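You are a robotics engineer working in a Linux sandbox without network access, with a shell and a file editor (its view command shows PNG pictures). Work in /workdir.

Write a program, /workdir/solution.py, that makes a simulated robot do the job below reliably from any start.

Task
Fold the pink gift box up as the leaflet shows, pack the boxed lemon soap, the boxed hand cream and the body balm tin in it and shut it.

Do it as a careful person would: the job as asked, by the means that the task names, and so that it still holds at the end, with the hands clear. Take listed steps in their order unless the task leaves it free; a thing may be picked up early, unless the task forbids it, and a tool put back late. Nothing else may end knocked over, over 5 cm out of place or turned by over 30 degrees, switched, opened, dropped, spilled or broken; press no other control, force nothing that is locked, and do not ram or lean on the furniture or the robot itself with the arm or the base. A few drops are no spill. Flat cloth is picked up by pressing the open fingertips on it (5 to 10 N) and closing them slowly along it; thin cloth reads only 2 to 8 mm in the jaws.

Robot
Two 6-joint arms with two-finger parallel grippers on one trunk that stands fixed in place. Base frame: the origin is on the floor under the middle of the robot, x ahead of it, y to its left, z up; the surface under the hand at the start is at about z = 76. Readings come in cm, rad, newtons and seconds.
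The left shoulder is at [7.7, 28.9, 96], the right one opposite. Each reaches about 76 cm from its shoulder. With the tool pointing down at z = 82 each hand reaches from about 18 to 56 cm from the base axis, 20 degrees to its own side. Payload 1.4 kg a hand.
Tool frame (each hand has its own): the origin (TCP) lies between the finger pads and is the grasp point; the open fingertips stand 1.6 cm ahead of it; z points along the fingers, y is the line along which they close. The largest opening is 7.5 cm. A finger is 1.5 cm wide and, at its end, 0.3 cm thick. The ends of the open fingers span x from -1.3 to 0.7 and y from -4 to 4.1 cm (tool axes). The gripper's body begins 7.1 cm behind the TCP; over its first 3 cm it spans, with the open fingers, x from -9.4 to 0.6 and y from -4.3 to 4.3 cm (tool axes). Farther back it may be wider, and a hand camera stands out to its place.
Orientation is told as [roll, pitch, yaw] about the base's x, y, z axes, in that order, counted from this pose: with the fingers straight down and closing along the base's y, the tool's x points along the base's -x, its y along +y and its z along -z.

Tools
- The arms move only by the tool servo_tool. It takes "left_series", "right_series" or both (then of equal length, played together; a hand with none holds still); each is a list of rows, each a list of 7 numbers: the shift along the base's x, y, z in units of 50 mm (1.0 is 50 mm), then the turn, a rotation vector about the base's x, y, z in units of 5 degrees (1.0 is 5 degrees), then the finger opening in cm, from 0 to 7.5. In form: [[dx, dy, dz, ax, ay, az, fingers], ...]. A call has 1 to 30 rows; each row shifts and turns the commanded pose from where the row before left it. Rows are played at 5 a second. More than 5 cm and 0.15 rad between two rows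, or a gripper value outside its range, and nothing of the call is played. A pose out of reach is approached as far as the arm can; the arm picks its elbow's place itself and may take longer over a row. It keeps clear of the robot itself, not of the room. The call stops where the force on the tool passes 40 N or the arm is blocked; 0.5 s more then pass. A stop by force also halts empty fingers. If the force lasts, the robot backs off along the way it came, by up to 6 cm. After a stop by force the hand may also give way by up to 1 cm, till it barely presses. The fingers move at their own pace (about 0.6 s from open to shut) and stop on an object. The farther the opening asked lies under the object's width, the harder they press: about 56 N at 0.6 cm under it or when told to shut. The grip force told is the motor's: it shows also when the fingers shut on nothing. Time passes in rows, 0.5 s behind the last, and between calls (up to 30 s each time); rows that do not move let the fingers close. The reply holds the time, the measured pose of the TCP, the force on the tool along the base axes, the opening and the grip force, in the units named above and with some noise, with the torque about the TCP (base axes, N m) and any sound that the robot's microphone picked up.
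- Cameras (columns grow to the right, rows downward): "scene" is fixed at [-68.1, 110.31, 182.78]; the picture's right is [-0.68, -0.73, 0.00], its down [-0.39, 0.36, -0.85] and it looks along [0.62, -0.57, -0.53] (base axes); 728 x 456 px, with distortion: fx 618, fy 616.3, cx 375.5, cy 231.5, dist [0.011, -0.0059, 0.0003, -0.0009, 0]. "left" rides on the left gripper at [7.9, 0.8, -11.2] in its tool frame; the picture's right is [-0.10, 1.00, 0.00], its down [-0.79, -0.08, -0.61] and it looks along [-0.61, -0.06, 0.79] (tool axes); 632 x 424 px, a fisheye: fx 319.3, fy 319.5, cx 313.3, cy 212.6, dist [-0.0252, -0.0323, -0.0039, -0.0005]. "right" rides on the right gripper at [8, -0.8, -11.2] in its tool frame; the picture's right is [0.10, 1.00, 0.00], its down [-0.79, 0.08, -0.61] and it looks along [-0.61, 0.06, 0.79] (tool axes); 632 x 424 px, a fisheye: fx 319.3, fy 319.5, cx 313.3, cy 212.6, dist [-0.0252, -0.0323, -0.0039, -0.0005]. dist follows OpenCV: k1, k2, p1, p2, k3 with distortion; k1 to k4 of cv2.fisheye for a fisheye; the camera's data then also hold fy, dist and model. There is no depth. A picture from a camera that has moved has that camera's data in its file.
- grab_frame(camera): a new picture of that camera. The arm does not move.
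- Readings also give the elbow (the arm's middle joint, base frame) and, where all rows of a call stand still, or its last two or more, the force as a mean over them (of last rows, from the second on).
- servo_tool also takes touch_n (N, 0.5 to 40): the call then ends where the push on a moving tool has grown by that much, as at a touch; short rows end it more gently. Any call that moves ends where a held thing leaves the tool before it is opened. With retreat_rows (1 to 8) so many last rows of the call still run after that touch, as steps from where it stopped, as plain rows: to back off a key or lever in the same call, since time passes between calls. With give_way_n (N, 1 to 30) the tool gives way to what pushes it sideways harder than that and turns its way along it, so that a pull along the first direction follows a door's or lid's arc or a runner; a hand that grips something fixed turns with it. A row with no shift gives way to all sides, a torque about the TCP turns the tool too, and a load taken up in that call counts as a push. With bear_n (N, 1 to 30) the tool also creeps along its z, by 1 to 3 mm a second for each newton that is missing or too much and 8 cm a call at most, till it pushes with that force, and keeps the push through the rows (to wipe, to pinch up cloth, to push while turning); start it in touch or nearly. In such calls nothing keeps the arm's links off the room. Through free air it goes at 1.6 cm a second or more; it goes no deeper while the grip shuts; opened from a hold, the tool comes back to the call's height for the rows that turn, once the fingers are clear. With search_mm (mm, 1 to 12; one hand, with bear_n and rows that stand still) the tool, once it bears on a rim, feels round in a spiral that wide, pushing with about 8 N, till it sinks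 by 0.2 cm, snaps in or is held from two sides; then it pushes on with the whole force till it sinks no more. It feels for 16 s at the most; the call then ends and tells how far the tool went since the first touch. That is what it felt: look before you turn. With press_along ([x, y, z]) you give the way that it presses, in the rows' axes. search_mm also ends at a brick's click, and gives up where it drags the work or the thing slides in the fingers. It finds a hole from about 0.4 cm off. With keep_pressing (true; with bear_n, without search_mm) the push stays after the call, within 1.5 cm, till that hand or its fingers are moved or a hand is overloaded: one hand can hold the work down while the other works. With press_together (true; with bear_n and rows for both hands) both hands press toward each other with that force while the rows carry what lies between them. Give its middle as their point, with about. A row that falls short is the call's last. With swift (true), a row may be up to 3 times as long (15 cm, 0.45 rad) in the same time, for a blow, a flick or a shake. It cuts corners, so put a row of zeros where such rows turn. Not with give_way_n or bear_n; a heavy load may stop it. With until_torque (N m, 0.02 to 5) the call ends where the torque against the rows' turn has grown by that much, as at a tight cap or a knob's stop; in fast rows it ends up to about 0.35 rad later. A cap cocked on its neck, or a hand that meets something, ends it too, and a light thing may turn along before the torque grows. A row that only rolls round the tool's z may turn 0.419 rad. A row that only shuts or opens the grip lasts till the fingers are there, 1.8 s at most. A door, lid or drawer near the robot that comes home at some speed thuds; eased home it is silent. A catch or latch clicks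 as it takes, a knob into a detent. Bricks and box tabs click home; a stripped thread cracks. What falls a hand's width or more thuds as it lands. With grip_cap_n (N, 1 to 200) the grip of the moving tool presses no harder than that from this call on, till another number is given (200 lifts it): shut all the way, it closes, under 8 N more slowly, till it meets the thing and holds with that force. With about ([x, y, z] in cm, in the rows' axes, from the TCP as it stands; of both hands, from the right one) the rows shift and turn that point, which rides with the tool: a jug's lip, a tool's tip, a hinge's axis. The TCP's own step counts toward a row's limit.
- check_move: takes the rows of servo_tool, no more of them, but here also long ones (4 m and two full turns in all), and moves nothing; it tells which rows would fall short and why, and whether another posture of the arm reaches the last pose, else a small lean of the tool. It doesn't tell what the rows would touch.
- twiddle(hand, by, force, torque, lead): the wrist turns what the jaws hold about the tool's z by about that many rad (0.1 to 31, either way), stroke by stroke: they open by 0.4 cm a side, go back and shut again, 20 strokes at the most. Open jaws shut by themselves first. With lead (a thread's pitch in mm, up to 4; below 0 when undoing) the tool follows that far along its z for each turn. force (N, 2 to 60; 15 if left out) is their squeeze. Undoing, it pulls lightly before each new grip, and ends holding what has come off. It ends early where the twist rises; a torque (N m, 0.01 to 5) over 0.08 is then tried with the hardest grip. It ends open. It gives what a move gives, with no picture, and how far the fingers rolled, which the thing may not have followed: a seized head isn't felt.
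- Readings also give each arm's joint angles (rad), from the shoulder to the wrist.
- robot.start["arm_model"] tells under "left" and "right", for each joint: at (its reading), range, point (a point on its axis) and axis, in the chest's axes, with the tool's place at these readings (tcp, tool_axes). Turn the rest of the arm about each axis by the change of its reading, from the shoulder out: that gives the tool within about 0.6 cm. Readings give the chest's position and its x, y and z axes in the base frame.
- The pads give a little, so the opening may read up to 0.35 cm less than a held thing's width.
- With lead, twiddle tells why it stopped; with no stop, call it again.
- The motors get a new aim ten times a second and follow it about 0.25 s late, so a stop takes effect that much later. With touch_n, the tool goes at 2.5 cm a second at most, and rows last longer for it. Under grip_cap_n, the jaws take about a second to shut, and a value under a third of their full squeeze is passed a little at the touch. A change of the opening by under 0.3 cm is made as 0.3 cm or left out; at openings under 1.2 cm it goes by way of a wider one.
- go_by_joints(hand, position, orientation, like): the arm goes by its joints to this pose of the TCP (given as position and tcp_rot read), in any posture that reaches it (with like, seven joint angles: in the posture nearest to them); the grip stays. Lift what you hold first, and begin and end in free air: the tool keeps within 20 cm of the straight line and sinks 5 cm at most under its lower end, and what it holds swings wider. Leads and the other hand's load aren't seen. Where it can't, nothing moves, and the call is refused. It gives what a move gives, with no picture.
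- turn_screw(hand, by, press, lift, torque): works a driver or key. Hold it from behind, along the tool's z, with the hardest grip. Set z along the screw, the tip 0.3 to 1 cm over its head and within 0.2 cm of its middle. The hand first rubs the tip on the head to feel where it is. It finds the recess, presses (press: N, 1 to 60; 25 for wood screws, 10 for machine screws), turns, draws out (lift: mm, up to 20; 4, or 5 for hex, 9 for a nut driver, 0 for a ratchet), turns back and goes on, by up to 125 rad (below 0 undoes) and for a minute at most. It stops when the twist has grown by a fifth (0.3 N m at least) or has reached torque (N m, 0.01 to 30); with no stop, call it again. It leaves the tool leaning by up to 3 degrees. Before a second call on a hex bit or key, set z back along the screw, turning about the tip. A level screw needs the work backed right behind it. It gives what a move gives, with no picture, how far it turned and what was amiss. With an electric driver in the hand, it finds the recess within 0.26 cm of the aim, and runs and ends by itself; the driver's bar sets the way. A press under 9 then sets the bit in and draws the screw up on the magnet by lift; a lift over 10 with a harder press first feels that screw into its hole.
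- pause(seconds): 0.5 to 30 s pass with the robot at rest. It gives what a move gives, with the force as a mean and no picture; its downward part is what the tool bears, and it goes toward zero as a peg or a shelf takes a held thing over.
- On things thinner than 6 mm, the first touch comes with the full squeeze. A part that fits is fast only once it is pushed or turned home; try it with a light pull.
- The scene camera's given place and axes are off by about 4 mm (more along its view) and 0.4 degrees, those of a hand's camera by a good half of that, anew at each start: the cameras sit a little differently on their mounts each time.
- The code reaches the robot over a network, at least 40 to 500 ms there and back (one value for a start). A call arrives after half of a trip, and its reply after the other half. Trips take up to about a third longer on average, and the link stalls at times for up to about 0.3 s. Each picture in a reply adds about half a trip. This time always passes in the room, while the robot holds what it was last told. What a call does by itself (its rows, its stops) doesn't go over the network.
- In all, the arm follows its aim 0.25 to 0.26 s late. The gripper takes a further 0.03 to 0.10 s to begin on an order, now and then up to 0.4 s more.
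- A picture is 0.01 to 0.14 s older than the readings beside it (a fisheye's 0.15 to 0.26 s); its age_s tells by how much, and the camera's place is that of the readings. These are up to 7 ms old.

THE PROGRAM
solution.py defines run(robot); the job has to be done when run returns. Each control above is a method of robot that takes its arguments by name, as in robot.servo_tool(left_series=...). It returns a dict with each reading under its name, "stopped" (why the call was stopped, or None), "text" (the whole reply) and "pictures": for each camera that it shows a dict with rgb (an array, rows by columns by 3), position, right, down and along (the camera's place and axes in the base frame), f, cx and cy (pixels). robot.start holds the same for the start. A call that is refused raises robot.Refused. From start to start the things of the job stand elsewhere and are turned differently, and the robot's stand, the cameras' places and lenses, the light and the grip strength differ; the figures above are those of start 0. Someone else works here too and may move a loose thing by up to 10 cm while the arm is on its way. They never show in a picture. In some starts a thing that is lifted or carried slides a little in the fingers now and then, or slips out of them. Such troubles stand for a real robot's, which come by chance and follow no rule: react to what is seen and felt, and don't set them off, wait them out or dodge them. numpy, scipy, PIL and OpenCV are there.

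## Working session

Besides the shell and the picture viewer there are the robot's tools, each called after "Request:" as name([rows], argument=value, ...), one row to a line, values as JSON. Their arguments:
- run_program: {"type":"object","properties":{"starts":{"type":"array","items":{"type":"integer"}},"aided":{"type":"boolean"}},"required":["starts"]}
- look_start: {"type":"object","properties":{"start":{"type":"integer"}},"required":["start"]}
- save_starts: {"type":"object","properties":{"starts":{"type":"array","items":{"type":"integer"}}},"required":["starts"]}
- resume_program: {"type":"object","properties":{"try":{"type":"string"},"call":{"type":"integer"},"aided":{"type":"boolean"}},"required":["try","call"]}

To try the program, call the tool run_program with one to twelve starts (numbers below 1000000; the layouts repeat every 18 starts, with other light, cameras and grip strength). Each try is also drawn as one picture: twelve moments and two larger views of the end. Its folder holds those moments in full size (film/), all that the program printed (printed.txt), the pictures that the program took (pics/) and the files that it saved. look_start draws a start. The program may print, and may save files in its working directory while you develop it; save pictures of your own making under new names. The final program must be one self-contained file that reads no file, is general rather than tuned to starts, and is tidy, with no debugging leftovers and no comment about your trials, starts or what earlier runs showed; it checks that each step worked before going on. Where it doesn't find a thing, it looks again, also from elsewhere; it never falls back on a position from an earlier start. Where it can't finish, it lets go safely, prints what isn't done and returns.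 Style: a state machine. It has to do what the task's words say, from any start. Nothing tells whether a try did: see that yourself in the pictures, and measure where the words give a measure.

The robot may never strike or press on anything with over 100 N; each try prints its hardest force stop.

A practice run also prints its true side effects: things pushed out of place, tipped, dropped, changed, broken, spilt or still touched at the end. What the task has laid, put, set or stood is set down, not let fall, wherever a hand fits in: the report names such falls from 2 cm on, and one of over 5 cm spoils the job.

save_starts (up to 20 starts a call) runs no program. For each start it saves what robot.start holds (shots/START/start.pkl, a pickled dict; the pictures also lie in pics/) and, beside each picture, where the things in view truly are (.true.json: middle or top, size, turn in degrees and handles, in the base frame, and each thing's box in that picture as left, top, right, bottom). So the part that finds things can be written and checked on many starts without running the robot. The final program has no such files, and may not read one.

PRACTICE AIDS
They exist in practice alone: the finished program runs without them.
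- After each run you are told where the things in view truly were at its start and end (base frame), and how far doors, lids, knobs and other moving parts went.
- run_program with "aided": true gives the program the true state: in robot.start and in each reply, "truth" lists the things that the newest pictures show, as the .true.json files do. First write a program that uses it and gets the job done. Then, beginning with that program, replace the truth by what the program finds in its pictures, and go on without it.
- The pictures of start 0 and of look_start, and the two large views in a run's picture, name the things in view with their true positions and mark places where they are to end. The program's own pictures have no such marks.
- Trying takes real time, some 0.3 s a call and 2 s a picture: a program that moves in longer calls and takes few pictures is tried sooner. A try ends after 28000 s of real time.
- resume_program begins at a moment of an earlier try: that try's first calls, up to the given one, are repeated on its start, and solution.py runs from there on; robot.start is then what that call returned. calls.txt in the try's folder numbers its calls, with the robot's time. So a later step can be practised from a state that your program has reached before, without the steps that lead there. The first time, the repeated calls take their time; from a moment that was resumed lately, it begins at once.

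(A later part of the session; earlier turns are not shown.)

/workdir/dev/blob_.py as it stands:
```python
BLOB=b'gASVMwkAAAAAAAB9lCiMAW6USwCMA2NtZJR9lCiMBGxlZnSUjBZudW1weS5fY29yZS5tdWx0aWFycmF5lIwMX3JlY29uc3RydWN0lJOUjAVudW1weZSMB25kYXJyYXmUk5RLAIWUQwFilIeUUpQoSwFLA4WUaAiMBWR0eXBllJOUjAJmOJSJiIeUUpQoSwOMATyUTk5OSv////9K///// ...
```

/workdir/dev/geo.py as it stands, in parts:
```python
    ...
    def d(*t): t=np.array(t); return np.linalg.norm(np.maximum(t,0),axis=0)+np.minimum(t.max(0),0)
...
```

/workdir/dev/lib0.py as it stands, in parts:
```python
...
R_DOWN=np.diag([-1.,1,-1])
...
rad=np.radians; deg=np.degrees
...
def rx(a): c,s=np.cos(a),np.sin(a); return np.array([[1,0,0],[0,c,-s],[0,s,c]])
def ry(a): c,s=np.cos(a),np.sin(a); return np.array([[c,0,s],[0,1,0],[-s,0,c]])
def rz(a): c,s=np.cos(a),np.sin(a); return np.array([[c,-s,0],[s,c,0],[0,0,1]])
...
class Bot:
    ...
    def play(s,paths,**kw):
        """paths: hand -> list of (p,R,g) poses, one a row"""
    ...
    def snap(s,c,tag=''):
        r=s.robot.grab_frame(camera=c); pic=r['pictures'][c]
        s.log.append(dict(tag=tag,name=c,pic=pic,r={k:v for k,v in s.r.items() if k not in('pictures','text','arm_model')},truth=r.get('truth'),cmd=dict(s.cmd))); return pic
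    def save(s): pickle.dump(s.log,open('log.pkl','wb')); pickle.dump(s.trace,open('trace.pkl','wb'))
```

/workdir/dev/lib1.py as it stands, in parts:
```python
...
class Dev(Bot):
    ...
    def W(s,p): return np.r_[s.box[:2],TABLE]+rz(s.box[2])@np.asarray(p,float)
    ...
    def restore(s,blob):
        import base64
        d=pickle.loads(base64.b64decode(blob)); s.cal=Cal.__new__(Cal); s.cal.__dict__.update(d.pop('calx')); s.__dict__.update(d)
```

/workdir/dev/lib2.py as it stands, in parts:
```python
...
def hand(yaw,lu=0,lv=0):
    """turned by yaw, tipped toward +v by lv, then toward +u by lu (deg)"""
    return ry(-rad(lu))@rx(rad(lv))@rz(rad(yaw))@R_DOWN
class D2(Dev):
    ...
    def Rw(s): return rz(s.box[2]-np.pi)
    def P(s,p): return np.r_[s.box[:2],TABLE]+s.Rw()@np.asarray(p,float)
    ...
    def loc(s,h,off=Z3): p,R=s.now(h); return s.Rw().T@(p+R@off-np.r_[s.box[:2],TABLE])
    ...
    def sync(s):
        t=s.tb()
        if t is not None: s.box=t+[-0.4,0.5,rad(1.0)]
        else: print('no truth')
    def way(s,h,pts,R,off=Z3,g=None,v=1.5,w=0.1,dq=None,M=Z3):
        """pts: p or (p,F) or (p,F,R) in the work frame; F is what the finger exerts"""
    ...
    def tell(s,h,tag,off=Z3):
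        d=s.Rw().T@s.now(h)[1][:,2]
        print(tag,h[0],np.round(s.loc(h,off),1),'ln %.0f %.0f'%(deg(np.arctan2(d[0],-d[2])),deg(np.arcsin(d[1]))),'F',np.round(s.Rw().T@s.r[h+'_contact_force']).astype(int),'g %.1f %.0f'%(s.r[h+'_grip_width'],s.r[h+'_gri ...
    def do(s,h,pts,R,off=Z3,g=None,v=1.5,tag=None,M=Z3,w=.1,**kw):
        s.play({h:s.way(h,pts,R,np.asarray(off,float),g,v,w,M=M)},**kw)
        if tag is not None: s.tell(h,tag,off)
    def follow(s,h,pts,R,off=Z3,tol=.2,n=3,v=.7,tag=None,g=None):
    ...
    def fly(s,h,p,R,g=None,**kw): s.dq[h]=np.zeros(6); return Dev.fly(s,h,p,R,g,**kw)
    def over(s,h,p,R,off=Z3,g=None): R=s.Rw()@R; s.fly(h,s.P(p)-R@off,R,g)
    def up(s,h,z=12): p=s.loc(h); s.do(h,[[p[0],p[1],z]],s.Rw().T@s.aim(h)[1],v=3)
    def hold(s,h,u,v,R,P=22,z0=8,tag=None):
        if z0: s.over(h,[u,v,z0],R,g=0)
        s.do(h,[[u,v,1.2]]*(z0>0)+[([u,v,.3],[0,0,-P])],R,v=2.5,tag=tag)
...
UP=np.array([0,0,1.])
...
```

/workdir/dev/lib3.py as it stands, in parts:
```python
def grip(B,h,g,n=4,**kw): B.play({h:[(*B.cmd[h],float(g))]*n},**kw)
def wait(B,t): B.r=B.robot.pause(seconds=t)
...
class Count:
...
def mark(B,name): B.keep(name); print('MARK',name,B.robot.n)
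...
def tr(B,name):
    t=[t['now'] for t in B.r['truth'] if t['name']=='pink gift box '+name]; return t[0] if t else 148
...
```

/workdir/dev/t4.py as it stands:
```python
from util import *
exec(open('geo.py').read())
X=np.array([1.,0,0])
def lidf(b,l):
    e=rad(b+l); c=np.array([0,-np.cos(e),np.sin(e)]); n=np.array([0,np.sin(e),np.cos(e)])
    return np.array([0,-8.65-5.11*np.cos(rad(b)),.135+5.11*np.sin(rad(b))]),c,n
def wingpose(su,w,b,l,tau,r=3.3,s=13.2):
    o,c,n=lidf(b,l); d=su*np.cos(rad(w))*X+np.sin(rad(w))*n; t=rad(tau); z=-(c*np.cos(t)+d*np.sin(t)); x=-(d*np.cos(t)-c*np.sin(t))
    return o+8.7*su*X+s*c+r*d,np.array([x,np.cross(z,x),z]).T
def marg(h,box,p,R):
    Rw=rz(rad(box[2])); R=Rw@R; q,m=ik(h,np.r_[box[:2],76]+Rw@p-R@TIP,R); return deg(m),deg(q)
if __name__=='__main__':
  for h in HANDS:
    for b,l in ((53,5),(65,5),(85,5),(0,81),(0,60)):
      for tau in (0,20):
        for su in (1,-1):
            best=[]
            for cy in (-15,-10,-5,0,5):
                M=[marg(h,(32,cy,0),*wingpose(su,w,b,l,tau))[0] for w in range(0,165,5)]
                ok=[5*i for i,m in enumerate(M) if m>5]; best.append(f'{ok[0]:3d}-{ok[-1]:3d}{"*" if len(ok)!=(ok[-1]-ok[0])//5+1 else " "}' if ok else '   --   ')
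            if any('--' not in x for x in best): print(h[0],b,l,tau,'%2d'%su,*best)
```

```bash
cd /workdir/dev; cat > t6.py <<'E'
from t4 import *
def flappose(b,l,f,flip,u=0,r=2.3,tau=0):
    o,c,n=lidf(b,l); d=np.cos(rad(f))*c+np.sin(rad(f))*n; z=-d; x=-X*flip; R=np.array([x,np.cross(z,x),z]).T
    return o+16.27*c+r*d+u*X,R@ry(rad(tau))
for cy in (-12,-2):
 for yaw in (-30,-15,0,15,30):
  for b,l in ((53,20),(30,10),(15,5),(0,10)):
    o=[]
    for tau in (-30,-15,0,15,30):
        ok=[f for f in range(0,150,5) if marg('right',(32,cy,yaw),*flappose(b,l,f,1,tau=tau))[0]>5]; o.append('%3d-%3d'%(ok[0],ok[-1]) if ok else '  --   ')
    print(cy,'%3d'%yaw,'%2d %2d'%(b,l),*o,sep=' | ')
E
python3 t6.py
```

```text
-12 | -30 | 53 20 |   0- 35 |   0- 30 |   0- 20 |   --    |   --   
-12 | -30 | 30 10 |   0-110 |   0-100 |   0- 95 |   5- 80 |  25- 60
-12 | -30 | 15  5 |   0-145 |   0-145 |   0-140 |   5-135 |  20-125
-12 | -30 |  0 10 |   0-145 |   0-145 |   5-145 |  10-145 |  20-145
-12 | -15 | 53 20 |   0- 60 |   0- 45 |   0- 25 |   --    |   --   
-12 | -15 | 30 10 |   0-125 |   0-115 |   0-105 |  20- 85 |   --   
-12 | -15 | 15  5 |   0-145 |   5-145 |  15-145 |  25-135 |  45-115
-12 | -15 |  0 10 |   5-145 |  10-145 |  20-145 |  30-145 |  45-135
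-12 |   0 | 53 20 |   0- 85 |   0- 65 |   0- 35 |   --    |   --   
-12 |   0 | 30 10 |   0-130 |   0-130 |  15-120 |  40- 95 |   --   
-12 |   0 | 15  5 |   5-145 |  15-145 |  30-145 |  45-135 |  75-110
-12 |   0 |  0 10 |  15-145 |  25-145 |  35-145 |  45-145 |  70-130
-12 |  15 | 53 20 |   0- 95 |   0- 90 |  15- 60 |   --    |   --   
-12 |  15 | 30 10 |   0-130 |  15-130 |  30-130 |  60-110 |   --   
-12 |  15 | 15  5 |  15-145 |  30-145 |  45-145 |  65-145 |   --   
-12 |  15 |  0 10 |  25-145 |  35-145 |  50-145 |  65-145 |  95-130
-12 |  30 | 53 20 |   0-105 |   0-100 |  25- 90 |   --    |   --   
-12 |  30 | 30 10 |  15-130 |  30-135 |  45-130 |  70-125 |   --   
-12 |  30 | 15  5 |  30-140 |  45-145 |  60-145 |  75-145 |   --   
-12 |  30 |  0 10 |  40-145 |  50-145 |  65-145 |  80-145 | 115-135
-2 | -30 | 53 20 |   0- 25 |   0- 25 |   0- 20 |   0- 10 |   --   
-2 | -30 | 30 10 |   5- 80 |   0- 80 |   0- 80 |   0- 70 |   0- 60
-2 | -30 | 15  5 |   0-130 |   0-130 |   0-125 |   0-120 |   0-115
-2 | -30 |  0 10 |   0-145 |   0-145 |   0-145 |   0-140 |   0-140
-2 | -15 | 53 20 |   0- 40 |   0- 30 |   0- 20 |   0-  0 |   --   
-2 | -15 | 30 10 |   0-105 |   0- 95 |   0- 85 |   0- 70 |  25- 35
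-2 | -15 | 15  5 |   0-145 |   0-135 |   0-130 |   5-120 |  15-105
-2 | -15 |  0 10 |   0-145 |   0-145 |   0-145 |  10-140 |  20-125
-2 |   0 | 53 20 |   0- 60 |   0- 40 |   0- 20 |   --    |   --   
-2 |   0 | 30 10 |   0-125 |   0-110 |   0- 95 |  20- 65 |   --   
-2 |   0 | 15  5 |   0-145 |   0-145 |  10-135 |  25-115 |  65- 80
-2 |   0 |  0 10 |   0-145 |   5-145 |  15-145 |  30-135 |  55-115
-2 |  15 | 53 20 |   0- 85 |   0- 60 |   0- 10 |   --    |   --   
-2 |  15 | 30 10 |   0-130 |   0-125 |  20-110 |   --    |   --   
-2 |  15 | 15  5 |   0-145 |  15-145 |  30-140 |  55-120 |   --   
-2 |  15 |  0 10 |  10-145 |  20-145 |  35-145 |  55-140 |   --   
-2 |  30 | 53 20 |   0-100 |   0- 90 |   --    |   --    |   --   
-2 |  30 | 30 10 |   0-135 |  15-130 |  45-125 |   --    |   --   
-2 |  30 | 15  5 |  15-145 |  35-145 |  55-145 |  85-130 |   --   
-2 |  30 |  0 10 |  25-145 |  40-145 |  60-145 |  85-145 |   --   
```

```bash
cd /workdir/dev; cat > lib5.py <<'E'
def lidf(b,l):
    e=rad(b+l); c=np.array([0,-np.cos(e),np.sin(e)]); n=np.array([0,np.sin(e),np.cos(e)])
    return np.array([0,-8.65-5.11*np.cos(rad(b)),.135+5.11*np.sin(rad(b))]),c,n
def wingpose(su,w,b,l,tau=0,r=3.2,s=13.2):
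    o,c,n=lidf(b,l); d=su*np.cos(rad(w))*X+np.sin(rad(w))*n; t=rad(tau); z=-(c*np.cos(t)+d*np.sin(t)); x=-(d*np.cos(t)-c*np.sin(t))
    return o+8.7*su*X+s*c+r*d,np.array([x,np.cross(z,x),z]).T
def flappose(b,l,f,u=0,r=2.3,tau=-10):
    o,c,n=lidf(b,l); d=np.cos(rad(f))*c+np.sin(rad(f))*n; z=-d; x=-X; R=np.array([x,np.cross(z,x),z]).T
    return o+16.27*c+r*d+u*X,R@ry(rad(tau))
PW=np.array([0,8.3,3.]); EDGE=np.array([0,8.78,0])
def tilted(t,p): return EDGE+rx(-rad(t))@(p-EDGE)
def both(B,A,C,**kw):
    n=max(len(A),len(C)); pick=lambda P:[P[int(np.ceil(k*len(P)/n))-1] for k in range(1,n+1)]
    B.play({'left':pick(A),'right':pick(C)},**kw)
def take_front(B):
    h='left'; R=hand(0); B.over(h,PW+6*UP,R,g=5); B.follow(h,[PW],R,v=2,tol=.4,n=2); grip(B,h,0); B.tell(h,'front')
def shift(B,goal,P=12):
    h='left'; R=hand(0); B.do(h,[PW],R); B.box=np.array(goal,float); B.follow(h,[PW],R,v=1.5,tag='moved'); B.sync()
    B.do(h,[(B.loc(h),-P*UP)],R,tag='down')
def raise_lid(B):
    L,h='left','right'; T=lambda t:(tilted(t,PW),-3*UP,hand(0,0,-t)); M=np.array([-.12,0,0])
    def Q(t,b,l,gap,F=0,ln=50):
        o,c,n=lidf(b,l); return tilted(t,o+16*c-gap*n),F*n,hand(-60,0,ln)
    B.fly(h,B.P([0,-44,14]),B.Rw()@hand(-60,0,40),g=0)
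    B.do(L,[T(t) for t in (10,20,30)],None,M=M,tag='tilt'); print(B.r['truth'][0])
    B.do(h,[([0,-38,10],Z3,hand(-60,0,50)),Q(30,-3,-2,5)],None,v=2,tag='under')
    both(B,B.way(L,[T(t) for t in (20,10,0)],None,w=.05,M=2*M),B.way(h,[Q(20,15,8,1.5,1),Q(10,35,12,.5,1),Q(0,52,12,.3,1)],None)); B.tell(h,'half')
    B.do(L,[(PW,-12*UP)],hand(0),M=2*M)
    B.do(h,[Q(0,70,10,.3,1,40),Q(0,88,10,.3,1,35)],None,tag='88')
    B.do(h,[Q(0,90,30,.3,1.5,40),Q(0,90,48,.3,1.5,45)],None,tag='48'); wait(B,4)
    B.do(h,[Q(0,88,25,.3,0,40),Q(0,70,22,.3,0,40),Q(0,50,20,3,0,40)],None,tag='free')
    B.do(h,[B.loc(h)+[0,-4,8]],hand(-60,0,30))
def wing(B,su,b,l,last=158):
    h='right'; o,c,n=lidf(b,l); W=lambda w,M=0,**k:(lambda p,R:(p,Z3,R))(*wingpose(su,w,b,l,np.interp(w,[100,160],[0,10]),**k))
    p,_,R=W(0,r=3.7); B.over(h,p+9.5*c,R,g=7.5); B.do(h,[p+3*c],R,v=2); B.follow(h,[p],R,v=1,tol=.3,n=2); B.snap(h); grip(B,h,0); B.tell(h,'wing')
    M=-su*.18*np.cross(X,n)*-1
    B.do(h,[W(w,r=3.7) for w in np.linspace(0,90,7)[1:]],None,M=M,tag='90')
    B.do(h,[W(w,r=3.7) for w in np.linspace(90,last,6)[1:]],None,M=M,tag='end'); wait(B,4); B.tell(h,'dwell')
    B.do(h,[W(w,r=3.7) for w in np.linspace(last,95,6)[1:]],None,tag='back'); grip(B,h,3); p,_,R=W(95,r=3.7); B.do(h,[p+9.5*c],R,v=2.5,tag='free')
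E
cat > e27.py <<'E'
def run(robot):
    B=D2(Count(robot,343)); B.restore(BLOB); h='left'
    B.up('right',14); B.fly('right',[30,-45,94],hand(0)); B.sync()
    B.hold(h,0,8.3,hand(0),0,z0=9) if 0 else None
    B.over(h,[0,8.3,8],hand(0),g=0); B.do(h,[[0,8.3,6],([0,8.3,5.3],-25*UP)],hand(0),v=.5,tag='press'); B.do(h,[[0,8.3,8]],hand(0),tag='off')
    take_front(B); raise_lid(B); mark(B,'s8')
    shift(B,[32,-2,rad(150)]); mark(B,'s9'); B.snap('scene')
    b,l=tr(B,'back wall'),tr(B,'lid'); print(b,l)
    if b==148 or l==148: b,l=53,22
    wing(B,1,b,l); mark(B,'s10')
    wing(B,-1,b,l); mark(B,'s11'); B.save()
E
python3 - <<'E'
import numpy as np
# sign of the wing moment: rotation that takes su*X toward n is about su*X x n
E
sed -i 's/M=-su\*.18\*np.cross(X,n)\*-1/M=su*.18*np.cross(X,n)/' lib5.py
python3 blob.py 44 s7; ./mk.sh lib0.py lib1.py lib2.py lib3.py lib4.py lib5.py blob_.py e27.py && sed -i "s/print(B.r\['truth'\]\[0\])/print(B.r['truth'][:1])/" lib5.py && ./mk.sh lib0.py lib1.py lib2.py lib3.py lib4.py lib5.py blob_.py e27.py && python3 mock.py
```

```text
built
built
REACH right [ 32.47 -58.29  90.  ] [-57.23  77.69  14.23 124.    69.07  -0.15] -0.6281368854784639Traceback (most recent call last):
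  File "/workdir/dev/mock.py", line 34, in <module>
    try: G['run'](m)
         ~~~~~~~~^^^
  File "/workdir/solution.py", line 474, in run
    take_front(B); raise_lid(B); mark(B,'s8')
                   ~~~~~~~~~^^^
  File "/workdir/solution.py", line 452, in raise_lid
    B.fly(h,B.P([0,-44,14]),B.Rw()@hand(-60,0,40),g=0)
    ~~~~~^^^^^^^^^^^^^^^^^^^^^^^^^^^^^^^^^^^^^^^^^^^^^
  File "/workdir/solution.py", line 298, in fly
    def fly(s,h,p,R,g=None,**kw): s.dq[h]=np.zeros(6); return Dev.fly(s,h,p,R,g,**kw)
                                                              ~~~~~~~^^^^^^^^^^^^^^^^
  File "/workdir/solution.py", line 219, in fly
    def fly(s,h,p,R,g=None,**kw): return s.play({h:s.flight(h,p,R,g)},**kw)
                                                   ~~~~~~~~^^^^^^^^^
  File "/workdir/solution.py", line 212, in flight
    if m<0.01: print('REACH',h,p,deg(q1),m); raise RuntimeError('reach')
                                             ^^^^^^^^^^^^^^^^^^^^^^^^^^^
RuntimeError: reach
```

```bash
cd /workdir/dev; cat > t7.py <<'E'
from t4 import *
def hand(yaw,lu=0,lv=0): return ry(-rad(lu))@rx(rad(lv))@rz(rad(yaw))@R_DOWN
EDGE=np.array([0,8.78,0])
def tilted(t,p): return EDGE+rx(-rad(t))@(p-EDGE)
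def Q(t,b,l,gap): o,c,n=lidf(b,l); return tilted(t,o+16*c-gap*n)
for box in ((32,-15,0),(32,-6,0),(31,-6,-15),(32,-2,-30)):
  for lu in (0,15,30):
    o=[]
    for p in (np.array([0,-40,10.]),Q(30,-3,-2,5),Q(10,35,12,.5),Q(0,88,10,.3),Q(0,90,48,.3)):
        ok=[lv for lv in range(0,80,5) if marg('right',box,p,hand(-60,lu,lv))[0]>5]; o.append('%3d-%3d'%(ok[0],ok[-1]) if ok else '  --   ')
    print(box,lu,*o,sep=' | ')
E
python3 t7.py
```

```text
(32, -15, 0) | 0 |   0- 20 |   0- 35 |   0- 25 |   0- 65 |   0- 75
(32, -15, 0) | 15 |   0- 25 |   0- 45 |   0- 40 |   0- 70 |   0- 75
(32, -15, 0) | 30 |   0- 35 |   0- 45 |   0- 45 |   0- 70 |   0- 75
(32, -6, 0) | 0 |   0- 35 |   0- 55 |   0- 50 |   0- 75 |   0- 75
(32, -6, 0) | 15 |   0- 40 |   0- 60 |   0- 60 |   0- 75 |   0- 75
(32, -6, 0) | 30 |   0- 45 |   0- 60 |   0- 65 |   0- 75 |   0- 75
(31, -6, -15) | 0 |   0- 50 |   0- 70 |   0- 70 |   0- 75 |  10- 50
(31, -6, -15) | 15 |   0- 55 |   0- 70 |   0- 70 |   0- 75 |  20- 65
(31, -6, -15) | 30 |   0- 55 |   0- 70 |   0- 70 |   5- 75 |  20- 75
(32, -2, -30) | 0 |   0- 75 |   0- 75 |   0- 75 |   --    |   --   
(32, -2, -30) | 15 |   0- 75 |   0- 75 |  15- 75 |   --    |   --   
(32, -2, -30) | 30 |   0- 75 |  10- 75 |  25- 75 |  50- 60 |   --   
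```

```bash
cd /workdir/dev; python3 - <<'E'
s=open('lib5.py').read()
s=s.replace("ln=50):","ln=45):").replace("F*n,hand(-60,0,ln)","F*n,hand(-75,15,ln)").replace("B.fly(h,B.P([0,-44,14]),B.Rw()@hand(-60,0,40),g=0)","B.fly(h,B.P([0,-38,9]),B.Rw()@hand(-75,15,30),g=0)")
s=s.replace("[([0,-38,10],Z3,hand(-60,0,50)),Q(30,-3,-2,5)]","[Q(30,-3,-2,5)]").replace("hand(-60,0,30))","hand(-75,15,30))")
open('lib5.py','w').write(s)
s=open('e27.py').read()
s=s.replace("take_front(B); raise_lid","take_front(B); shift(B,[32,-8,np.pi],3); raise_lid").replace("    B.hold(h,0,8.3,hand(0),0,z0=9) if 0 else None\n","")
open('e27.py','w').write(s)
E
./mk.sh lib0.py lib1.py lib2.py lib3.py lib4.py lib5.py blob_.py e27.py && python3 mock.py
```

```text
built
mock ok 41 calls
```

Request:
resume_program(try="044_start5", call=343, aided=true)

```text
start 5: the program ran to its end; ended at 858 s after 55 calls; force stops 0; side effects: gb box front is still touched; gb box inner is still touched; gb box right dust is still touched; picture: runs/045_start5/film.png
truly, at the start (base frame, cm): pink gift box middle [35.7, -5.3, 76.1], turned -178.0 degrees; boxed lemon soap middle [58.9, 0.0, 78.3], turned -98.0 degrees; pink gift box inside top [35.7, -5.4, 76.3], turned -178.0 degrees; boxed hand cream middle [56.5, -13.8, 78.3], turned -98.0 degrees; body balm tin middle [54.4, -26.2, 78.2], turned -100.0 degrees; pink gift box right front ear middle [23.5, 5.5, 76.1], turned to -0.0 degrees (shut 90.0, open 0.0); pink gift box back wall middle [36.2, -16.5, 76.1], turned to -0.0 degrees (shut 90.0, open 0.0); pink gift box lid middle [36.6, -27.2, 76.1], turned to 0.0 degrees (shut 90.0, open 0.0); pink gift box front wall middle [35.2, 6.0, 76.1], turned to -0.0 degrees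 (shut 90.0, open 0.0); pink gift box wall top middle [35.1, 8.8, 76.1], turned to -0.0 degrees (shut 90.0, open 0.0); pink gift box right side middle [24.0, -5.8, 76.1], turned to 0.0 degrees (shut 90.0, open 0.0); pink gift box right lid wing middle [26.0, -28.0, 76.1], turned to 0.0 degrees (shut 90.0, open 0.0); pink gift box right back ear middle [24.5, -16.9, 76.1], turned to 0.0 degrees (shut 90.0, open 0.0); pink gift box inner wall middle [35.0, 11.7, 76.1], turned to -0.0 degrees (shut 90.0, open 0.0); pink gift box left lid wing middle [47.3, -27.0, 76.1], turned to 0.0 degrees (shut 90.0, open 0.0); pink gift box left back ear middle [47.9, -15.9, 76.1], turned to 0.0 degrees (shut 90.0, open 0.0)
truly, at the end (base frame, cm): pink gift box middle [35.0, -3.3, 76.1], turned 160.0 degrees; boxed lemon soap middle [58.9, 0.0, 78.3], turned -98.0 degrees; pink gift box inside top [34.9, -3.5, 76.3], turned 160.0 degrees; boxed hand cream middle [56.5, -13.8, 78.3], turned -98.0 degrees; body balm tin middle [54.4, -26.2, 78.2], turned -100.0 degrees; pink gift box wall top middle [37.8, 4.5, 81.4], turned to 70.6 degrees (shut 90.0, open 0.0); pink gift box inner wall middle [37.7, 4.2, 79.0], turned to 109.5 degrees (shut 90.0, open 0.0); pink gift box front wall middle [37.9, 4.8, 78.7], turned to 90.3 degrees (shut 90.0, open 0.0); pink gift box right front ear middle [31.9, 6.6, 78.8], turned to 89.8 degrees (shut 90.0, open 0.0); pink gift box right side middle [26.3, -0.2, 78.7], turned to 88.7 degrees (shut 90.0, open 0.0); pink gift box left side middle [43.7, -6.4, 78.7], turned to 88.5 degrees (shut 90.0, open 0.0); pink gift box lid flap middle [26.9, -25.9, 91.9], turned to 1.3 degrees (shut 90.0, open 0.0); pink gift box right back ear middle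 [26.0, -9.4, 78.8], turned to 80.9 degrees (shut 90.0, open 0.0); pink gift box left back ear middle [38.0, -13.8, 78.8], turned to 80.3 degrees (shut 90.0, open 0.0); pink gift box back wall middle [31.2, -13.9, 76.4], turned to 4.9 degrees (shut 90.0, open 0.0); pink gift box right lid wing middle [18.7, -17.1, 83.6], turned to -0.4 degrees (shut 90.0, open 0.0)
truly, parts that move: pink gift box right front ear turns from 90 (shut) to 0 (open) degrees: -0 at the start, -0 to 90.1 on the way, 89.8 at the end; pink gift box back wall turns from 90 (shut) to 0 (open) degrees: -0 at the start, -2.3 to 7.3 on the way, 4.9 at the end; pink gift box lid turns from 90 (shut) to 0 (open) degrees: 0 at the start, -1 to 120.1 on the way, 51.2 at the end; pink gift box front wall turns from 90 (shut) to 0 (open) degrees: -0 at the start, -0 to 90.6 on the way, 90.3 at the end; pink gift box wall top turns from 90 (shut) to 0 (open) degrees: -0 at the start, -0 to 81.1 on the way, 70.6 at the end; pink gift box right side turns from 90 (shut) to 0 (open) degrees: 0 at the start, 0 to 88.9 on the way, 88.7 at the end; pink gift box right lid wing turns from 90 (shut) to 0 (open) degrees: 0 at the start, -0.4 to 0.2 on the way, -0.4 at the end; pink gift box right back ear turns from 90 (shut) to 0 (open) degrees: 0 at the start, 0 to 80.9 on the way, 80.9 at the end
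 45 F [ 0 -3  0] g 0.0 43 Ffe=90 Fs=89 Nfe=90 Ns=89 fw=90 iw=105 l=46 lf=2 wt=75 |32.7,-8.0,179,t2
88 r [-0.2 -6.9 21.1] ln 15 36 F [ 0 -1 -1] g 0.0 43 Ffe=90 Fs=89 Nfe=90 Ns=89 fw=90 iw=105 l=87 lf=2 wt=75 |32.7,-7.9,179,t1
48 r [-0.1  2.8 16.2] ln 15 45 F [ 0 -1  1] g 0.0 43 Ffe=90 Fs=89 Nfe=90 Ns=89 fw=90 iw=106 l=120 lf=2 wt=75 |32.7,-7.9,179,t1
free r [ -0.2 -19.4  19.8] ln 17 44 F [-2 -1  6] g 0.0 43 Ffe=90 Fs=89 Nfe=90 Ns=89 fw=90 iw=106 l=72 lf=2 wt=74 |32.7,-7.9,179,t0
MARK s8 368
REACH gap left [0.  8.3 3. ] [4.86 0.32]
moved3 l [1.1 8.  2.9] ln 2 -1 F [9 0 3] g 1.2 57 Fbe=80 Ffe=90 Fs=89 Nbe=81 Nfe=90 Ns=89 bw=7 fw=90 iw=106 lf=1 wt=74 |34.9,-3.3,160,t0
down l [0.  8.1 2.8] ln -0 1 F [-5  2 11] g 0.8 57 Fbe=80 Ffe=90 Fs=89 Nbe=81 Nfe=90 Ns=89 bw=6 fw=90 iw=109 lf=1 wt=71 |34.9,-3.3,160,t0
MARK s9 374
5.8 148
wing r [ 12.3 -15.2  16.8] ln 0 15 F [-1 -1  0] g 0.0 43 Fbe=80 Ffe=90 Fs=88 Nfe=90 Ns=89 fw=90 iw=109 l=51 lf=1 wt=71 |34.9,-3.3,160,t0
90 r [  8.8 -11.5  17.7] ln -0 15 F [2 2 1] g 0.0 43 Fbe=80 Ffe=90 Fs=88 Nfe=90 Ns=89 fw=90 iw=109 l=51 lf=1 wt=71 |34.9,-3.3,160,t0
end r [  5.2 -13.7  17.4] ln 9 11 F [0 1 1] g 0.0 42 Fbe=80 Ffe=90 Fs=88 Nfe=90 Ns=89 fw=90 iw=109 l=51 lf=1 wt=71 |35.0,-3.3,160,t0
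dwell r [  5.2 -13.7  17.3] ln 9 11 F [0 1 1] g 0.0 43 Fbe=80 Ffe=90 Fs=88 Nfe=90 Ns=89 fw=90 iw=109 l=51 lf=1 wt=71 |35.0,-3.3,160,t0
back r [  8.1 -11.8  18. ] ln 0 15 F [-2 -1 -1] g 0.0 43 Fbe=80 Ffe=90 Fs=88 Nfe=90 Ns=89 fw=90 iw=109 l=51 lf=1 wt=71 |35.0,-3.3,160,t0
free r [  8.2 -14.1  26.8] ln -0 14 F [-1  0 -2] g 3.0 0 Fbe=80 Ffe=90 Fs=88 Nbe=81 Nfe=90 Ns=89 bw=5 fw=90 iw=109 lf=1 wt=71 |35.0,-3.3,160,t0
MARK s10 387
wing r [-12.4 -15.2  16.8] ln 0 15 F [-1  1  1] g 0.0 44 Ffe=90 Fs=88 Nbe=81 Nfe=90 Ns=89 fw=90 iw=109 l=51 lf=1 wt=71 |35.0,-3.3,160,t0
90 r [ -8.9 -11.9  17.8] ln 0 15 F [ 1  0 -1] g 0.0 44 Ffe=90 Fs=88 Nbe=81 Nfe=90 Ns=89 fw=90 iw=109 l=51 lf=1 wt=71 |35.0,-3.3,160,t0
end r [ -5.3 -13.8  17.6] ln -9 12 F [-1  1  0] g 0.0 44 Ffe=90 Fs=88 Nbe=81 Nfe=90 Ns=89 fw=90 iw=109 l=51 lf=1 wt=71 |35.0,-3.3,160,t0
dwell r [ -5.3 -13.8  17.6] ln -9 12 F [0 1 1] g 0.0 44 Ffe=90 Fs=88 Nbe=81 Nfe=90 Ns=89 fw=90 iw=109 l=51 lf=1 wt=71 |35.0,-3.3,160,t0
back r [ -8.5 -11.7  17.9] ln -0 15 F [2 1 1] g 0.0 44 Ffe=90 Fs=88 Nbe=81 Nfe=90 Ns=89 fw=90 iw=110 l=51 lf=1 wt=71 |35.0,-3.3,160,t0
free r [ -8.5 -14.2  26.6] ln -0 14 F [ 1 -1 -1] g 3.0 0 Fbe=80 Ffe=90 Fs=88 Nbe=81 Nfe=90 Ns=89 bw=5 fw=90 iw=110 lf=1 wt=71 |35.0,-3.3,160,t0
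MARK s11 398
```

```bash
cd /workdir; head -c 1800 runs/045_start5/printed.txt; ls runs/045_start5/pics runs/045_start5/film
```

```text
press l [0.  8.3 5.6] ln -0 0 F [-1  0 26] g 0.0 44 Fbe=80 Ffe=90 Fs=89 Nbe=81 Nfe=90 Ns=89 fw=90 iw=103 wt=76 |32.0,-14.9,-180,t0
off l [-0.2  8.7  6.8] ln -1 1 F [-1  1 -1] g 0.0 44 Fbe=80 Ffe=90 Fs=89 Nbe=81 Nfe=90 Ns=89 fw=90 iw=103 wt=76 |32.0,-14.9,-180,t0
front l [-0.1  8.5  2.9] ln 0 0 F [-2  2  0] g 0.9 57 Fbe=80 Ffe=90 Fs=89 Nbe=81 Nfe=90 Ns=89 fw=90 iw=105 wt=76 |32.0,-14.3,-180,t0
moved3 l [-0.2  8.5  2.9] ln -0 0 F [ 0 -1 -2] g 0.8 57 Fbe=80 Ffe=90 Fs=89 Nbe=81 Nfe=90 Ns=89 fw=90 iw=105 wt=75 |32.2,-8.1,179,t0
down l [0.2 8.1 2.8] ln 0 -0 F [-1  0  3] g 0.8 57 Fbe=80 Ffe=90 Fs=89 Nbe=81 Nfe=90 Ns=89 fw=90 iw=105 wt=75 |32.4,-8.1,179,t0
tilt l [0.3 9.6 2.5] ln -0 -30 F [ 1 -2  2] g 0.8 56 Fbe=80 Ffe=90 Fs=89 Nbe=81 Nfe=90 Ns=89 bw=-2 fw=90 iw=105 wt=75 |32.3,-6.7,178,t30
[{'name': 'pink gift box', 'centre': [32.3, -6.7, 80.5], 'size': [18.3, 17.3, 0.3], 'yaw': 178.0, 'tilt': 30, 'foot_top_z': [76.0, 85.0]}]
under r [ -0.1 -27.7  13. ] ln 14 45 F [ 0 -1 -1] g 0.0 42 Ffe=90 Fs=89 Nfe=90 Ns=89 fw=90 iw=105 l=-1 wt=75 |32.3,-6.7,178,t30
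half r [ -0.1 -19.4  18.2] ln 14 45 F [ 0 -3  0] g 0.0 43 Ffe=90 Fs=89 Nfe=90 Ns=89 fw=90 iw=105 l=46 lf=2 wt=75 |32.7,-8.0,179,t2
88 r [-0.2 -6.9 21.1] ln 15 36 F [ 0 -1 -1] g 0.0 43 Ffe=90 Fs=89 Nfe=90 Ns=89 fw=90 iw=105 l=87 lf=2 wt=75 |32.7,-7.9,179,t1
48 r [-0.1  2.8 16.2] ln 15 45 F [ 0 -1  1] g 0.0 43 Ffe=90 Fs=89 Nfe=90 Ns=89 fw=90 iw=106 l=120 lf=2 wt=75 |32.7,-7.9,179,t1
free r [ -0.2 -19.4  19.8] ln 17 44 F [-2 -1  6] g 0.0 43 Ffe=90 Fs=89 Nfe=90 Ns=89 fw=90 iw=106 l=72 lf=2 wt=74 |32.7,-7.9,179,t0
MARK s8 368
REACH gap left [0.  8.3 3. ] [4.86 0.32]
moved3 l [1.1 8.  2.9] ln 2 -1 F [9 0 3] g 1.2 57 Fbe=80 Ffe=90 Fs=89 Nbe=81 Nfe=90 Ns=89 bw=7 fw=90 iw=106 lf=1 wt=74 |34.9,-3.3,160,t0
down l [0.  8.1 2.8] ln -0 1 F [-5runs/045_start5/film:
00_721s.png
01_721s.png
02_759s.png
03_759s.png
04_759s.png
05_800s.png
06_800s.png
07_842s.png
08_842s.png
09_842s.png
10_858s.png
11_858s.png

runs/045_start5/pics:
403_left.json
403_left.png
436_scene.json
436_scene.png
441_right.json
441_right.png
452_right.json
452_right.png
```

View /workdir/runs/045_start5/film.png

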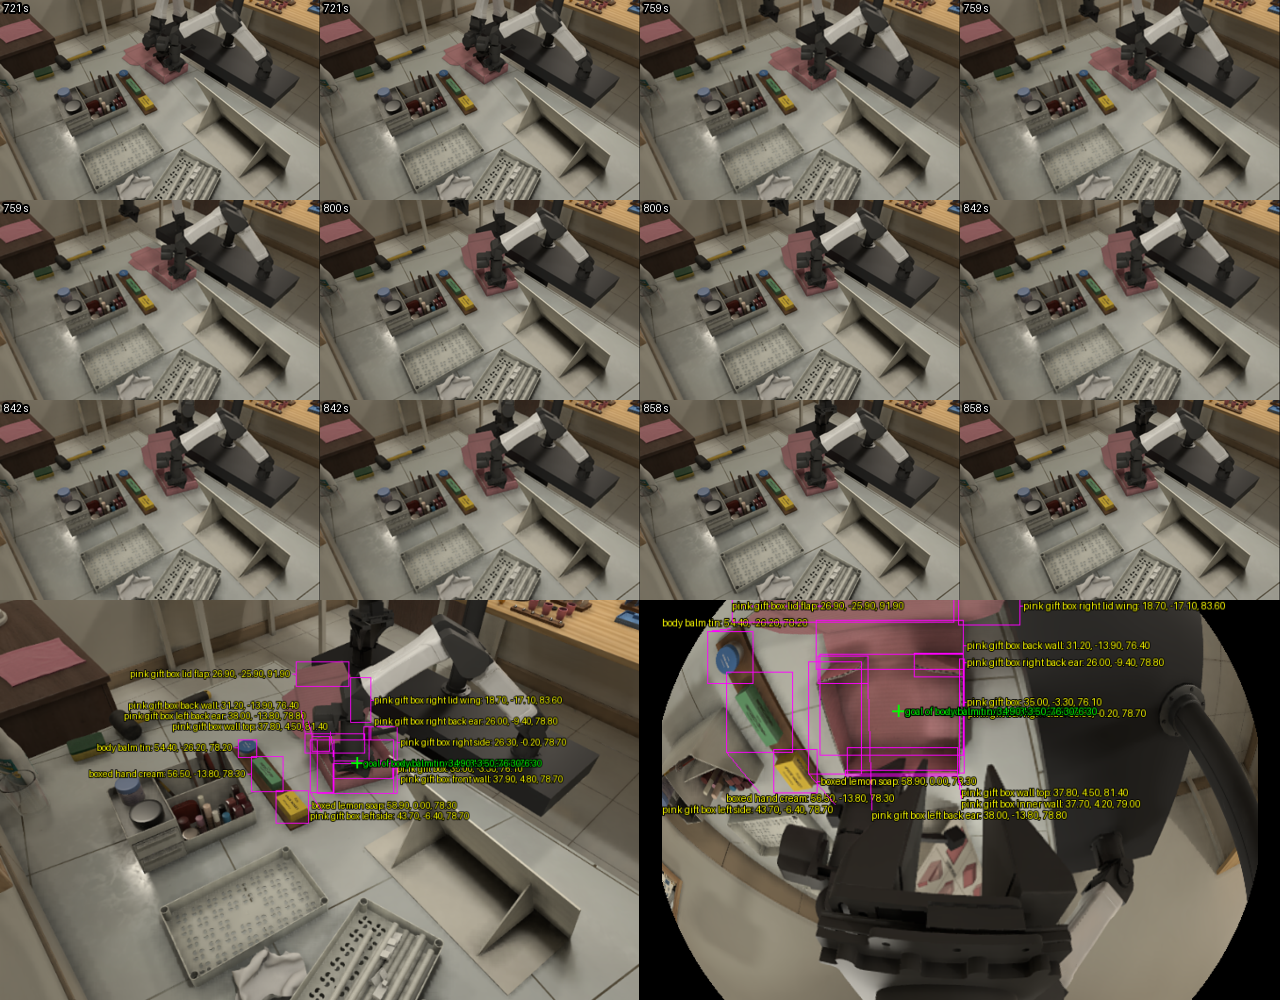

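```bash
cd /workdir/dev
python3 - <<'E'
s=open('lib5.py').read()
a=s.index('PW=np'); b=s.index('def wing(B')
s=s[:a]+'''PW=np.array([-9.15,3,3.]); EDGE=np.array([0,8.78,0]); RW=hand(-90,0,-10)
def tilted(t,p): return EDGE+rx(-rad(t))@(p-EDGE)
def both(B,A,C,**kw):
    n=max(len(A),len(C)); pick=lambda P:[P[int(np.ceil(k*len(P)/n))-1] for k in range(1,n+1)]
    B.play({'left':pick(A),'right':pick(C)},**kw)
def take_side(B):
    h='left'; B.over(h,PW+6*UP,RW,g=4); B.follow(h,[PW],RW,v=2,tol=.3,n=2); grip(B,h,0); B.tell(h,'side')
def shift(B,goal,P=12):
    h='left'; B.do(h,[PW],RW); B.box=np.array([goal[0],goal[1],rad(180+goal[2])]); B.do(h,[PW],RW); B.follow(h,[PW],RW,v=1.5,n=1,tag='moved'); B.sync()
    if P: B.do(h,[(B.loc(h),-P*UP)],RW)
def raise_lid(B):
    L,h='left','right'; T=lambda t:(tilted(t,PW),Z3,rx(-rad(t))@RW); M=np.array([-.07,0,0])
    def Q(t,b,l,gap,F=0,ln=45):
        o,c,n=lidf(b,l); return tilted(t,o+16*c-gap*n),F*n,hand(-75,15,ln)
    B.fly(h,B.P([0,-38,9]),B.Rw()@hand(-75,15,30),g=0)
    B.do(L,[T(t) for t in (10,20,30)],None,M=M,tag='tilt')
    B.do(h,[Q(30,-3,-2,5)],None,v=2,tag='under')
    both(B,B.way(L,[T(20),T(10),(PW,-12*UP,RW)],None,w=.05),B.way(h,[Q(20,15,8,1.5,1),Q(10,35,12,.5,1),Q(0,52,12,.3,1)],None)); B.tell(h,'half')
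    B.do(h,[Q(0,70,10,.3,1,40),Q(0,88,10,.3,1,35)],None,tag='88')
    B.do(h,[Q(0,90,30,.3,1.5,40),Q(0,90,45,.3,1.5,45)],None,tag='45'); wait(B,4)
    B.do(h,[Q(0,88,25,.3,0,40),Q(0,70,22,.3,0,40),Q(0,50,15,3,0,40)],None,tag='free')
    B.do(h,[B.loc(h)+[0,-4,6]],hand(-75,15,30))
def ear_again(B,h,su,sv,e0=80,last=110,r=4.3,z=3.2):
    H=np.array([9.15*su,8.35*sv,z]); d=lambda e:np.cos(rad(e))*sv*Y-np.sin(rad(e))*su*X
    Ra=lambda e:hand(-90*su*sv+e*su*sv); T=lambda e:(H+r*d(e),Z3,Ra(e))
    B.over(h,T(e0)[0]+6*UP,Ra(e0),g=4); B.follow(h,[T(e0)[0]],Ra(e0),v=2,n=1); grip(B,h,0)
    B.do(h,[T(e) for e in np.linspace(e0,last,7)[1:]],None,tag='end'); wait(B,4)
    B.do(h,[T(e) for e in np.linspace(last,93,5)[1:]],None); grip(B,h,3); B.do(h,[T(93)[0]+6*UP],Ra(93),v=2.5,tag='free')
'''+s[b:]
open('lib5.py','w').write(s)
E
cat > e28.py <<'E'
def lidnow(B):
    T={t['name'][14:]:t['now'] for t in B.r['truth']+(B.log[-1]['truth'] or []) if 'now' in t}; return T.get('back wall',53),T.get('lid',20)
def run(robot):
    B=D2(Count(robot,343)); B.restore(BLOB); h='left'
    B.up('right',12); B.sync(); R=hand(-90,0,0)
    B.fly('right',[32,-32,92],hand(0))
    B.over(h,[0,8,8],R,g=0); B.do(h,[[0,8,6],([0,8,5.3],-28*UP)],R,v=.5,tag='press'); B.do(h,[([0,8,5.3],-15*UP)],R)
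    ear_again(B,'right',1,-1,last=150); ear_again(B,'right',-1,-1,last=150); B.fly('right',[32,-38,92],hand(0))
    B.do(h,[[0,8,9]],R,tag='off'); B.sync()
    take_side(B); shift(B,[33,-7,0],0); mark(B,'s8'); raise_lid(B); mark(B,'s9')
    B.snap('right'); b,l=lidnow(B); print(b,l)
    if b<30: B.save(); return
    shift(B,[33,-2,-12]); wing(B,-1,b,l); mark(B,'s10')
    shift(B,[32,-2,-30]); wing(B,1,b,l); mark(B,'s11'); B.save()
E
./mk.sh lib0.py lib1.py lib2.py lib3.py lib4.py lib5.py blob_.py e28.py && python3 mock.py
```

```text
built
mock ok 61 calls!!MOCK hands 9 (-2.4, 'bc')
!!MOCK hands 16 (-2.7, 'bb')
```

```bash
cd /workdir/dev; sed -i 's/R=hand(-90,0,0)/R=hand(-90,0,-32)/; s/B.over(h,\[0,8,8\],R,g=0); B.do(h,\[\[0,8,6\],(\[0,8,5.3\],-28\*UP)\],R,v=.5,tag=.press.); B.do(h,\[(\[0,8,5.3\],-15\*UP)\],R)/B.over(h,[0,8,8],hand(-90),g=0); B.follow(h,[[0,8,6.2]],hand(-90)); B.do(h,[([0,8,5.3],-28*UP)],hand(-90),v=.5,tag="press"); B.do(h,[[0,8,7.5]],hand(-90),tag="off"); B.follow(h,[[0,8.1,6.5]],R); B.do(h,[([0,8.1,5.7],-14*UP)],R,tag="hold")/' e28.py; ./mk.sh lib0.py lib1.py lib2.py lib3.py lib4.py lib5.py blob_.py e28.py && python3 mock.py
```

```text
built
mock ok 64 calls!!MOCK hands 12 (-1.3, 'bc')
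```

```bash
cd /workdir/dev; sed -i 's/R=hand(-90,0,-32)/R=hand(0,0,-15)/; s/\[0,8.1,6.5\]/[0,8.3,6.5]/; s/\[0,8.1,5.7\]/[0,8.3,5.6]/' e28.py; ./mk.sh lib0.py lib1.py lib2.py lib3.py lib4.py lib5.py blob_.py e28.py && python3 mock.py
```

```text
built
mock ok 64 calls!!MOCK hands 12 (0.3, 'bc')
```

```bash
cd /workdir/dev; sed -i 's/R=hand(0,0,-15)/R=hand(0,0,-22)/' e28.py; ./mk.sh lib0.py lib1.py lib2.py lib3.py lib4.py lib5.py blob_.py e28.py && python3 mock.py
```

```text
built
mock ok 64 calls
```

Request:
resume_program(try="044_start5", call=343, aided=true)

```text
start 5: the program ran to its end; ended at 812 s after 34 calls; force stops 0; side effects: none; picture: runs/046_start5/film.png
truly, at the start (base frame, cm): pink gift box middle [35.7, -5.3, 76.1], turned -178.0 degrees; boxed lemon soap middle [58.9, 0.0, 78.3], turned -98.0 degrees; pink gift box inside top [35.7, -5.4, 76.3], turned -178.0 degrees; boxed hand cream middle [56.5, -13.8, 78.3], turned -98.0 degrees; body balm tin middle [54.4, -26.2, 78.2], turned -100.0 degrees; pink gift box right front ear middle [23.5, 5.5, 76.1], turned to -0.0 degrees (shut 90.0, open 0.0); pink gift box back wall middle [36.2, -16.5, 76.1], turned to -0.0 degrees (shut 90.0, open 0.0); pink gift box lid middle [36.6, -27.2, 76.1], turned to 0.0 degrees (shut 90.0, open 0.0); pink gift box front wall middle [35.2, 6.0, 76.1], turned to -0.0 degrees (shut 90.0, open 0.0); pink gift box wall top middle [35.1, 8.8, 76.1], turned to -0.0 degrees (shut 90.0, open 0.0); pink gift box right side middle [24.0, -5.8, 76.1], turned to 0.0 degrees (shut 90.0, open 0.0); pink gift box right lid wing middle [26.0, -28.0, 76.1], turned to 0.0 degrees (shut 90.0, open 0.0); pink gift box right back ear middle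 [24.5, -16.9, 76.1], turned to 0.0 degrees (shut 90.0, open 0.0); pink gift box inner wall middle [35.0, 11.7, 76.1], turned to -0.0 degrees (shut 90.0, open 0.0); pink gift box left lid wing middle [47.3, -27.0, 76.1], turned to 0.0 degrees (shut 90.0, open 0.0); pink gift box left back ear middle [47.9, -15.9, 76.1], turned to 0.0 degrees (shut 90.0, open 0.0)
truly, at the end (base frame, cm): pink gift box middle [30.1, -14.2, 76.1], turned -169.0 degrees; boxed lemon soap middle [58.9, 0.0, 78.3], turned -98.0 degrees; pink gift box inside top [30.1, -14.4, 76.3], turned -169.0 degrees; boxed hand cream middle [56.5, -13.8, 78.3], turned -98.0 degrees; body balm tin middle [54.4, -26.2, 78.2], turned -100.0 degrees; pink gift box right side middle [21.0, -16.0, 78.7], turned to 88.9 degrees (shut 90.0, open 0.0); pink gift box right front ear middle [22.3, -7.3, 78.8], turned to 89.6 degrees (shut 90.0, open 0.0); pink gift box wall top middle [28.4, -6.0, 81.3], turned to 83.1 degrees (shut 90.0, open 0.0); pink gift box inner wall middle [28.5, -6.4, 78.8], turned to 96.1 degrees (shut 90.0, open 0.0); pink gift box front wall middle [28.4, -5.7, 78.7], turned to 89.5 degrees (shut 90.0, open 0.0); pink gift box right back ear middle [25.5, -24.1, 78.8], turned to 80.5 degrees (shut 90.0, open 0.0); pink gift box lid middle [34.4, -35.7, 76.2], turned to -0.1 degrees (shut 90.0, open 0.0); pink gift box back wall middle [32.3, -25.2, 76.2], turned to 0.1 degrees (shut 90.0, open 0.0); pink gift box left side middle [39.1, -12.4, 78.7], turned to 89.0 degrees (shut 90.0, open 0.0); pink gift box right lid wing middle [24.0, -38.1, 76.2], turned to 0.2 degrees (shut 90.0, open 0.0); pink gift box lid flap middle [36.4, -45.7, 76.1], turned to 0.0 degrees (shut 90.0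, open 0.0)
truly, parts that move: pink gift box right front ear turns from 90 (shut) to 0 (open) degrees: -0 at the start, -0 to 90 on the way, 89.6 at the end; pink gift box back wall turns from 90 (shut) to 0 (open) degrees: -0 at the start, -1 to 0.5 on the way, 0.1 at the end; pink gift box lid turns from 90 (shut) to 0 (open) degrees: 0 at the start, -0.2 to 0.2 on the way, -0.1 at the end; pink gift box front wall turns from 90 (shut) to 0 (open) degrees: -0 at the start, -0 to 90.5 on the way, 89.5 at the end; pink gift box wall top turns from 90 (shut) to 0 (open) degrees: -0 at the start, -0 to 83.1 on the way, 83.1 at the end; pink gift box right side turns from 90 (shut) to 0 (open) degrees: 0 at the start, 0 to 89 on the way, 88.9 at the end; pink gift box right lid wing turns from 90 (shut) to 0 (open) degrees: 0 at the start, 0 to 0.2 on the way, 0.2 at the end; pink gift box right back ear turns from 90 (shut) to 0 (open) degrees: 0 at the start, 0 to 138.5 on the way, 80.5 at the end
press l [0.1 7.6 5.7] ln 0 -1 F [-1  0 28] g 0.0 44 Fbe=80 Ffe=90 Fs=89 Nbe=81 Nfe=90 Ns=89 fw=90 iw=98 wt=83 |32.0,-14.9,-180,t0
off l [-0.1  8.5  6.5] ln -1 1 F [ 0  0 -1] g 0.0 44 Fbe=80 Ffe=90 Fs=89 Nbe=81 Nfe=90 Ns=89 fw=90 iw=96 wt=83 |32.0,-14.9,-180,t0
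hold l [-1.4 12.7  0.7] ln -3 -11 F [-1  1  1] g 0.0 44 Fbe=80 Ffe=90 Fs=89 Nbe=81 Nfe=90 Ns=89 fw=90 iw=96 wt=83 |32.0,-14.9,-180,t0
end r [ 6.9 -4.7  3. ] ln -0 -0 F [ 1  0 -1] g 0.2 57 Fbe=144 Ffe=90 Fs=89 Nbe=81 Nfe=90 Ns=89 fw=90 iw=96 wt=83 |32.6,-14.2,175,t0
free r [ 4.4 -8.3  8.8] ln -1 -0 F [ 0  0 -2] g 3.0 0 Fbe=86 Ffe=90 Fs=89 Nbe=81 Nfe=90 Ns=89 fw=90 iw=96 wt=83 |32.8,-14.0,175,t0
end r [-7.  -4.7  3.2] ln -0 -0 F [ 1  0 -1] g 0.2 57 Fbe=85 Ffe=90 Fs=89 Nbe=138 Nfe=90 Ns=89 fw=90 iw=96 wt=83 |30.0,-13.5,-169,t1
free r [-5.2 -8.3  8.9] ln -1 -1 F [-1  0 -2] g 3.0 0 Fbe=85 Ffe=90 Fs=89 Nbe=80 Nfe=90 Ns=89 fw=90 iw=96 wt=83 |29.4,-12.9,-166,t0
off l [0.1 8.7 7.9] ln -1 -21 F [ 0  0 -2] g 0.0 44 Fbe=85 Ffe=90 Fs=89 Nfe=90 Ns=89 fw=90 iw=96 wt=83 |30.1,-14.2,-169,t0
TEXT left hand out of reach, approached as far as the arm can: row 2 (row 2: the arm would meet the robot's body; short by 0.6 cm and 0.0 rad)
STOP None
```

```bash
cd /workdir; cut -c1-150 $(ls -d runs/* | tail -1)/printed.txt | head -22
```

```text
press l [0.1 7.6 5.7] ln 0 -1 F [-1  0 28] g 0.0 44 Fbe=80 Ffe=90 Fs=89 Nbe=81 Nfe=90 Ns=89 fw=90 iw=98 wt=83 |32.0,-14.9,-180,t0
off l [-0.1  8.5  6.5] ln -1 1 F [ 0  0 -1] g 0.0 44 Fbe=80 Ffe=90 Fs=89 Nbe=81 Nfe=90 Ns=89 fw=90 iw=96 wt=83 |32.0,-14.9,-180,t0
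hold l [-1.4 12.7  0.7] ln -3 -11 F [-1  1  1] g 0.0 44 Fbe=80 Ffe=90 Fs=89 Nbe=81 Nfe=90 Ns=89 fw=90 iw=96 wt=83 |32.0,-14.9,-180,t0
end r [ 6.9 -4.7  3. ] ln -0 -0 F [ 1  0 -1] g 0.2 57 Fbe=144 Ffe=90 Fs=89 Nbe=81 Nfe=90 Ns=89 fw=90 iw=96 wt=83 |32.6,-14.2,175,t0
free r [ 4.4 -8.3  8.8] ln -1 -0 F [ 0  0 -2] g 3.0 0 Fbe=86 Ffe=90 Fs=89 Nbe=81 Nfe=90 Ns=89 fw=90 iw=96 wt=83 |32.8,-14.0,175,t0
end r [-7.  -4.7  3.2] ln -0 -0 F [ 1  0 -1] g 0.2 57 Fbe=85 Ffe=90 Fs=89 Nbe=138 Nfe=90 Ns=89 fw=90 iw=96 wt=83 |30.0,-13.5,-169,t1
free r [-5.2 -8.3  8.9] ln -1 -1 F [-1  0 -2] g 3.0 0 Fbe=85 Ffe=90 Fs=89 Nbe=80 Nfe=90 Ns=89 fw=90 iw=96 wt=83 |29.4,-12.9,-166,t0
off l [0.1 8.7 7.9] ln -1 -21 F [ 0  0 -2] g 0.0 44 Fbe=85 Ffe=90 Fs=89 Nfe=90 Ns=89 fw=90 iw=96 wt=83 |30.1,-14.2,-169,t0
TEXT left hand out of reach, approached as far as the arm can: row 2 (row 2: the arm would meet the robot's body; short by 0.6 cm and 0.0 rad)
STOP None
```

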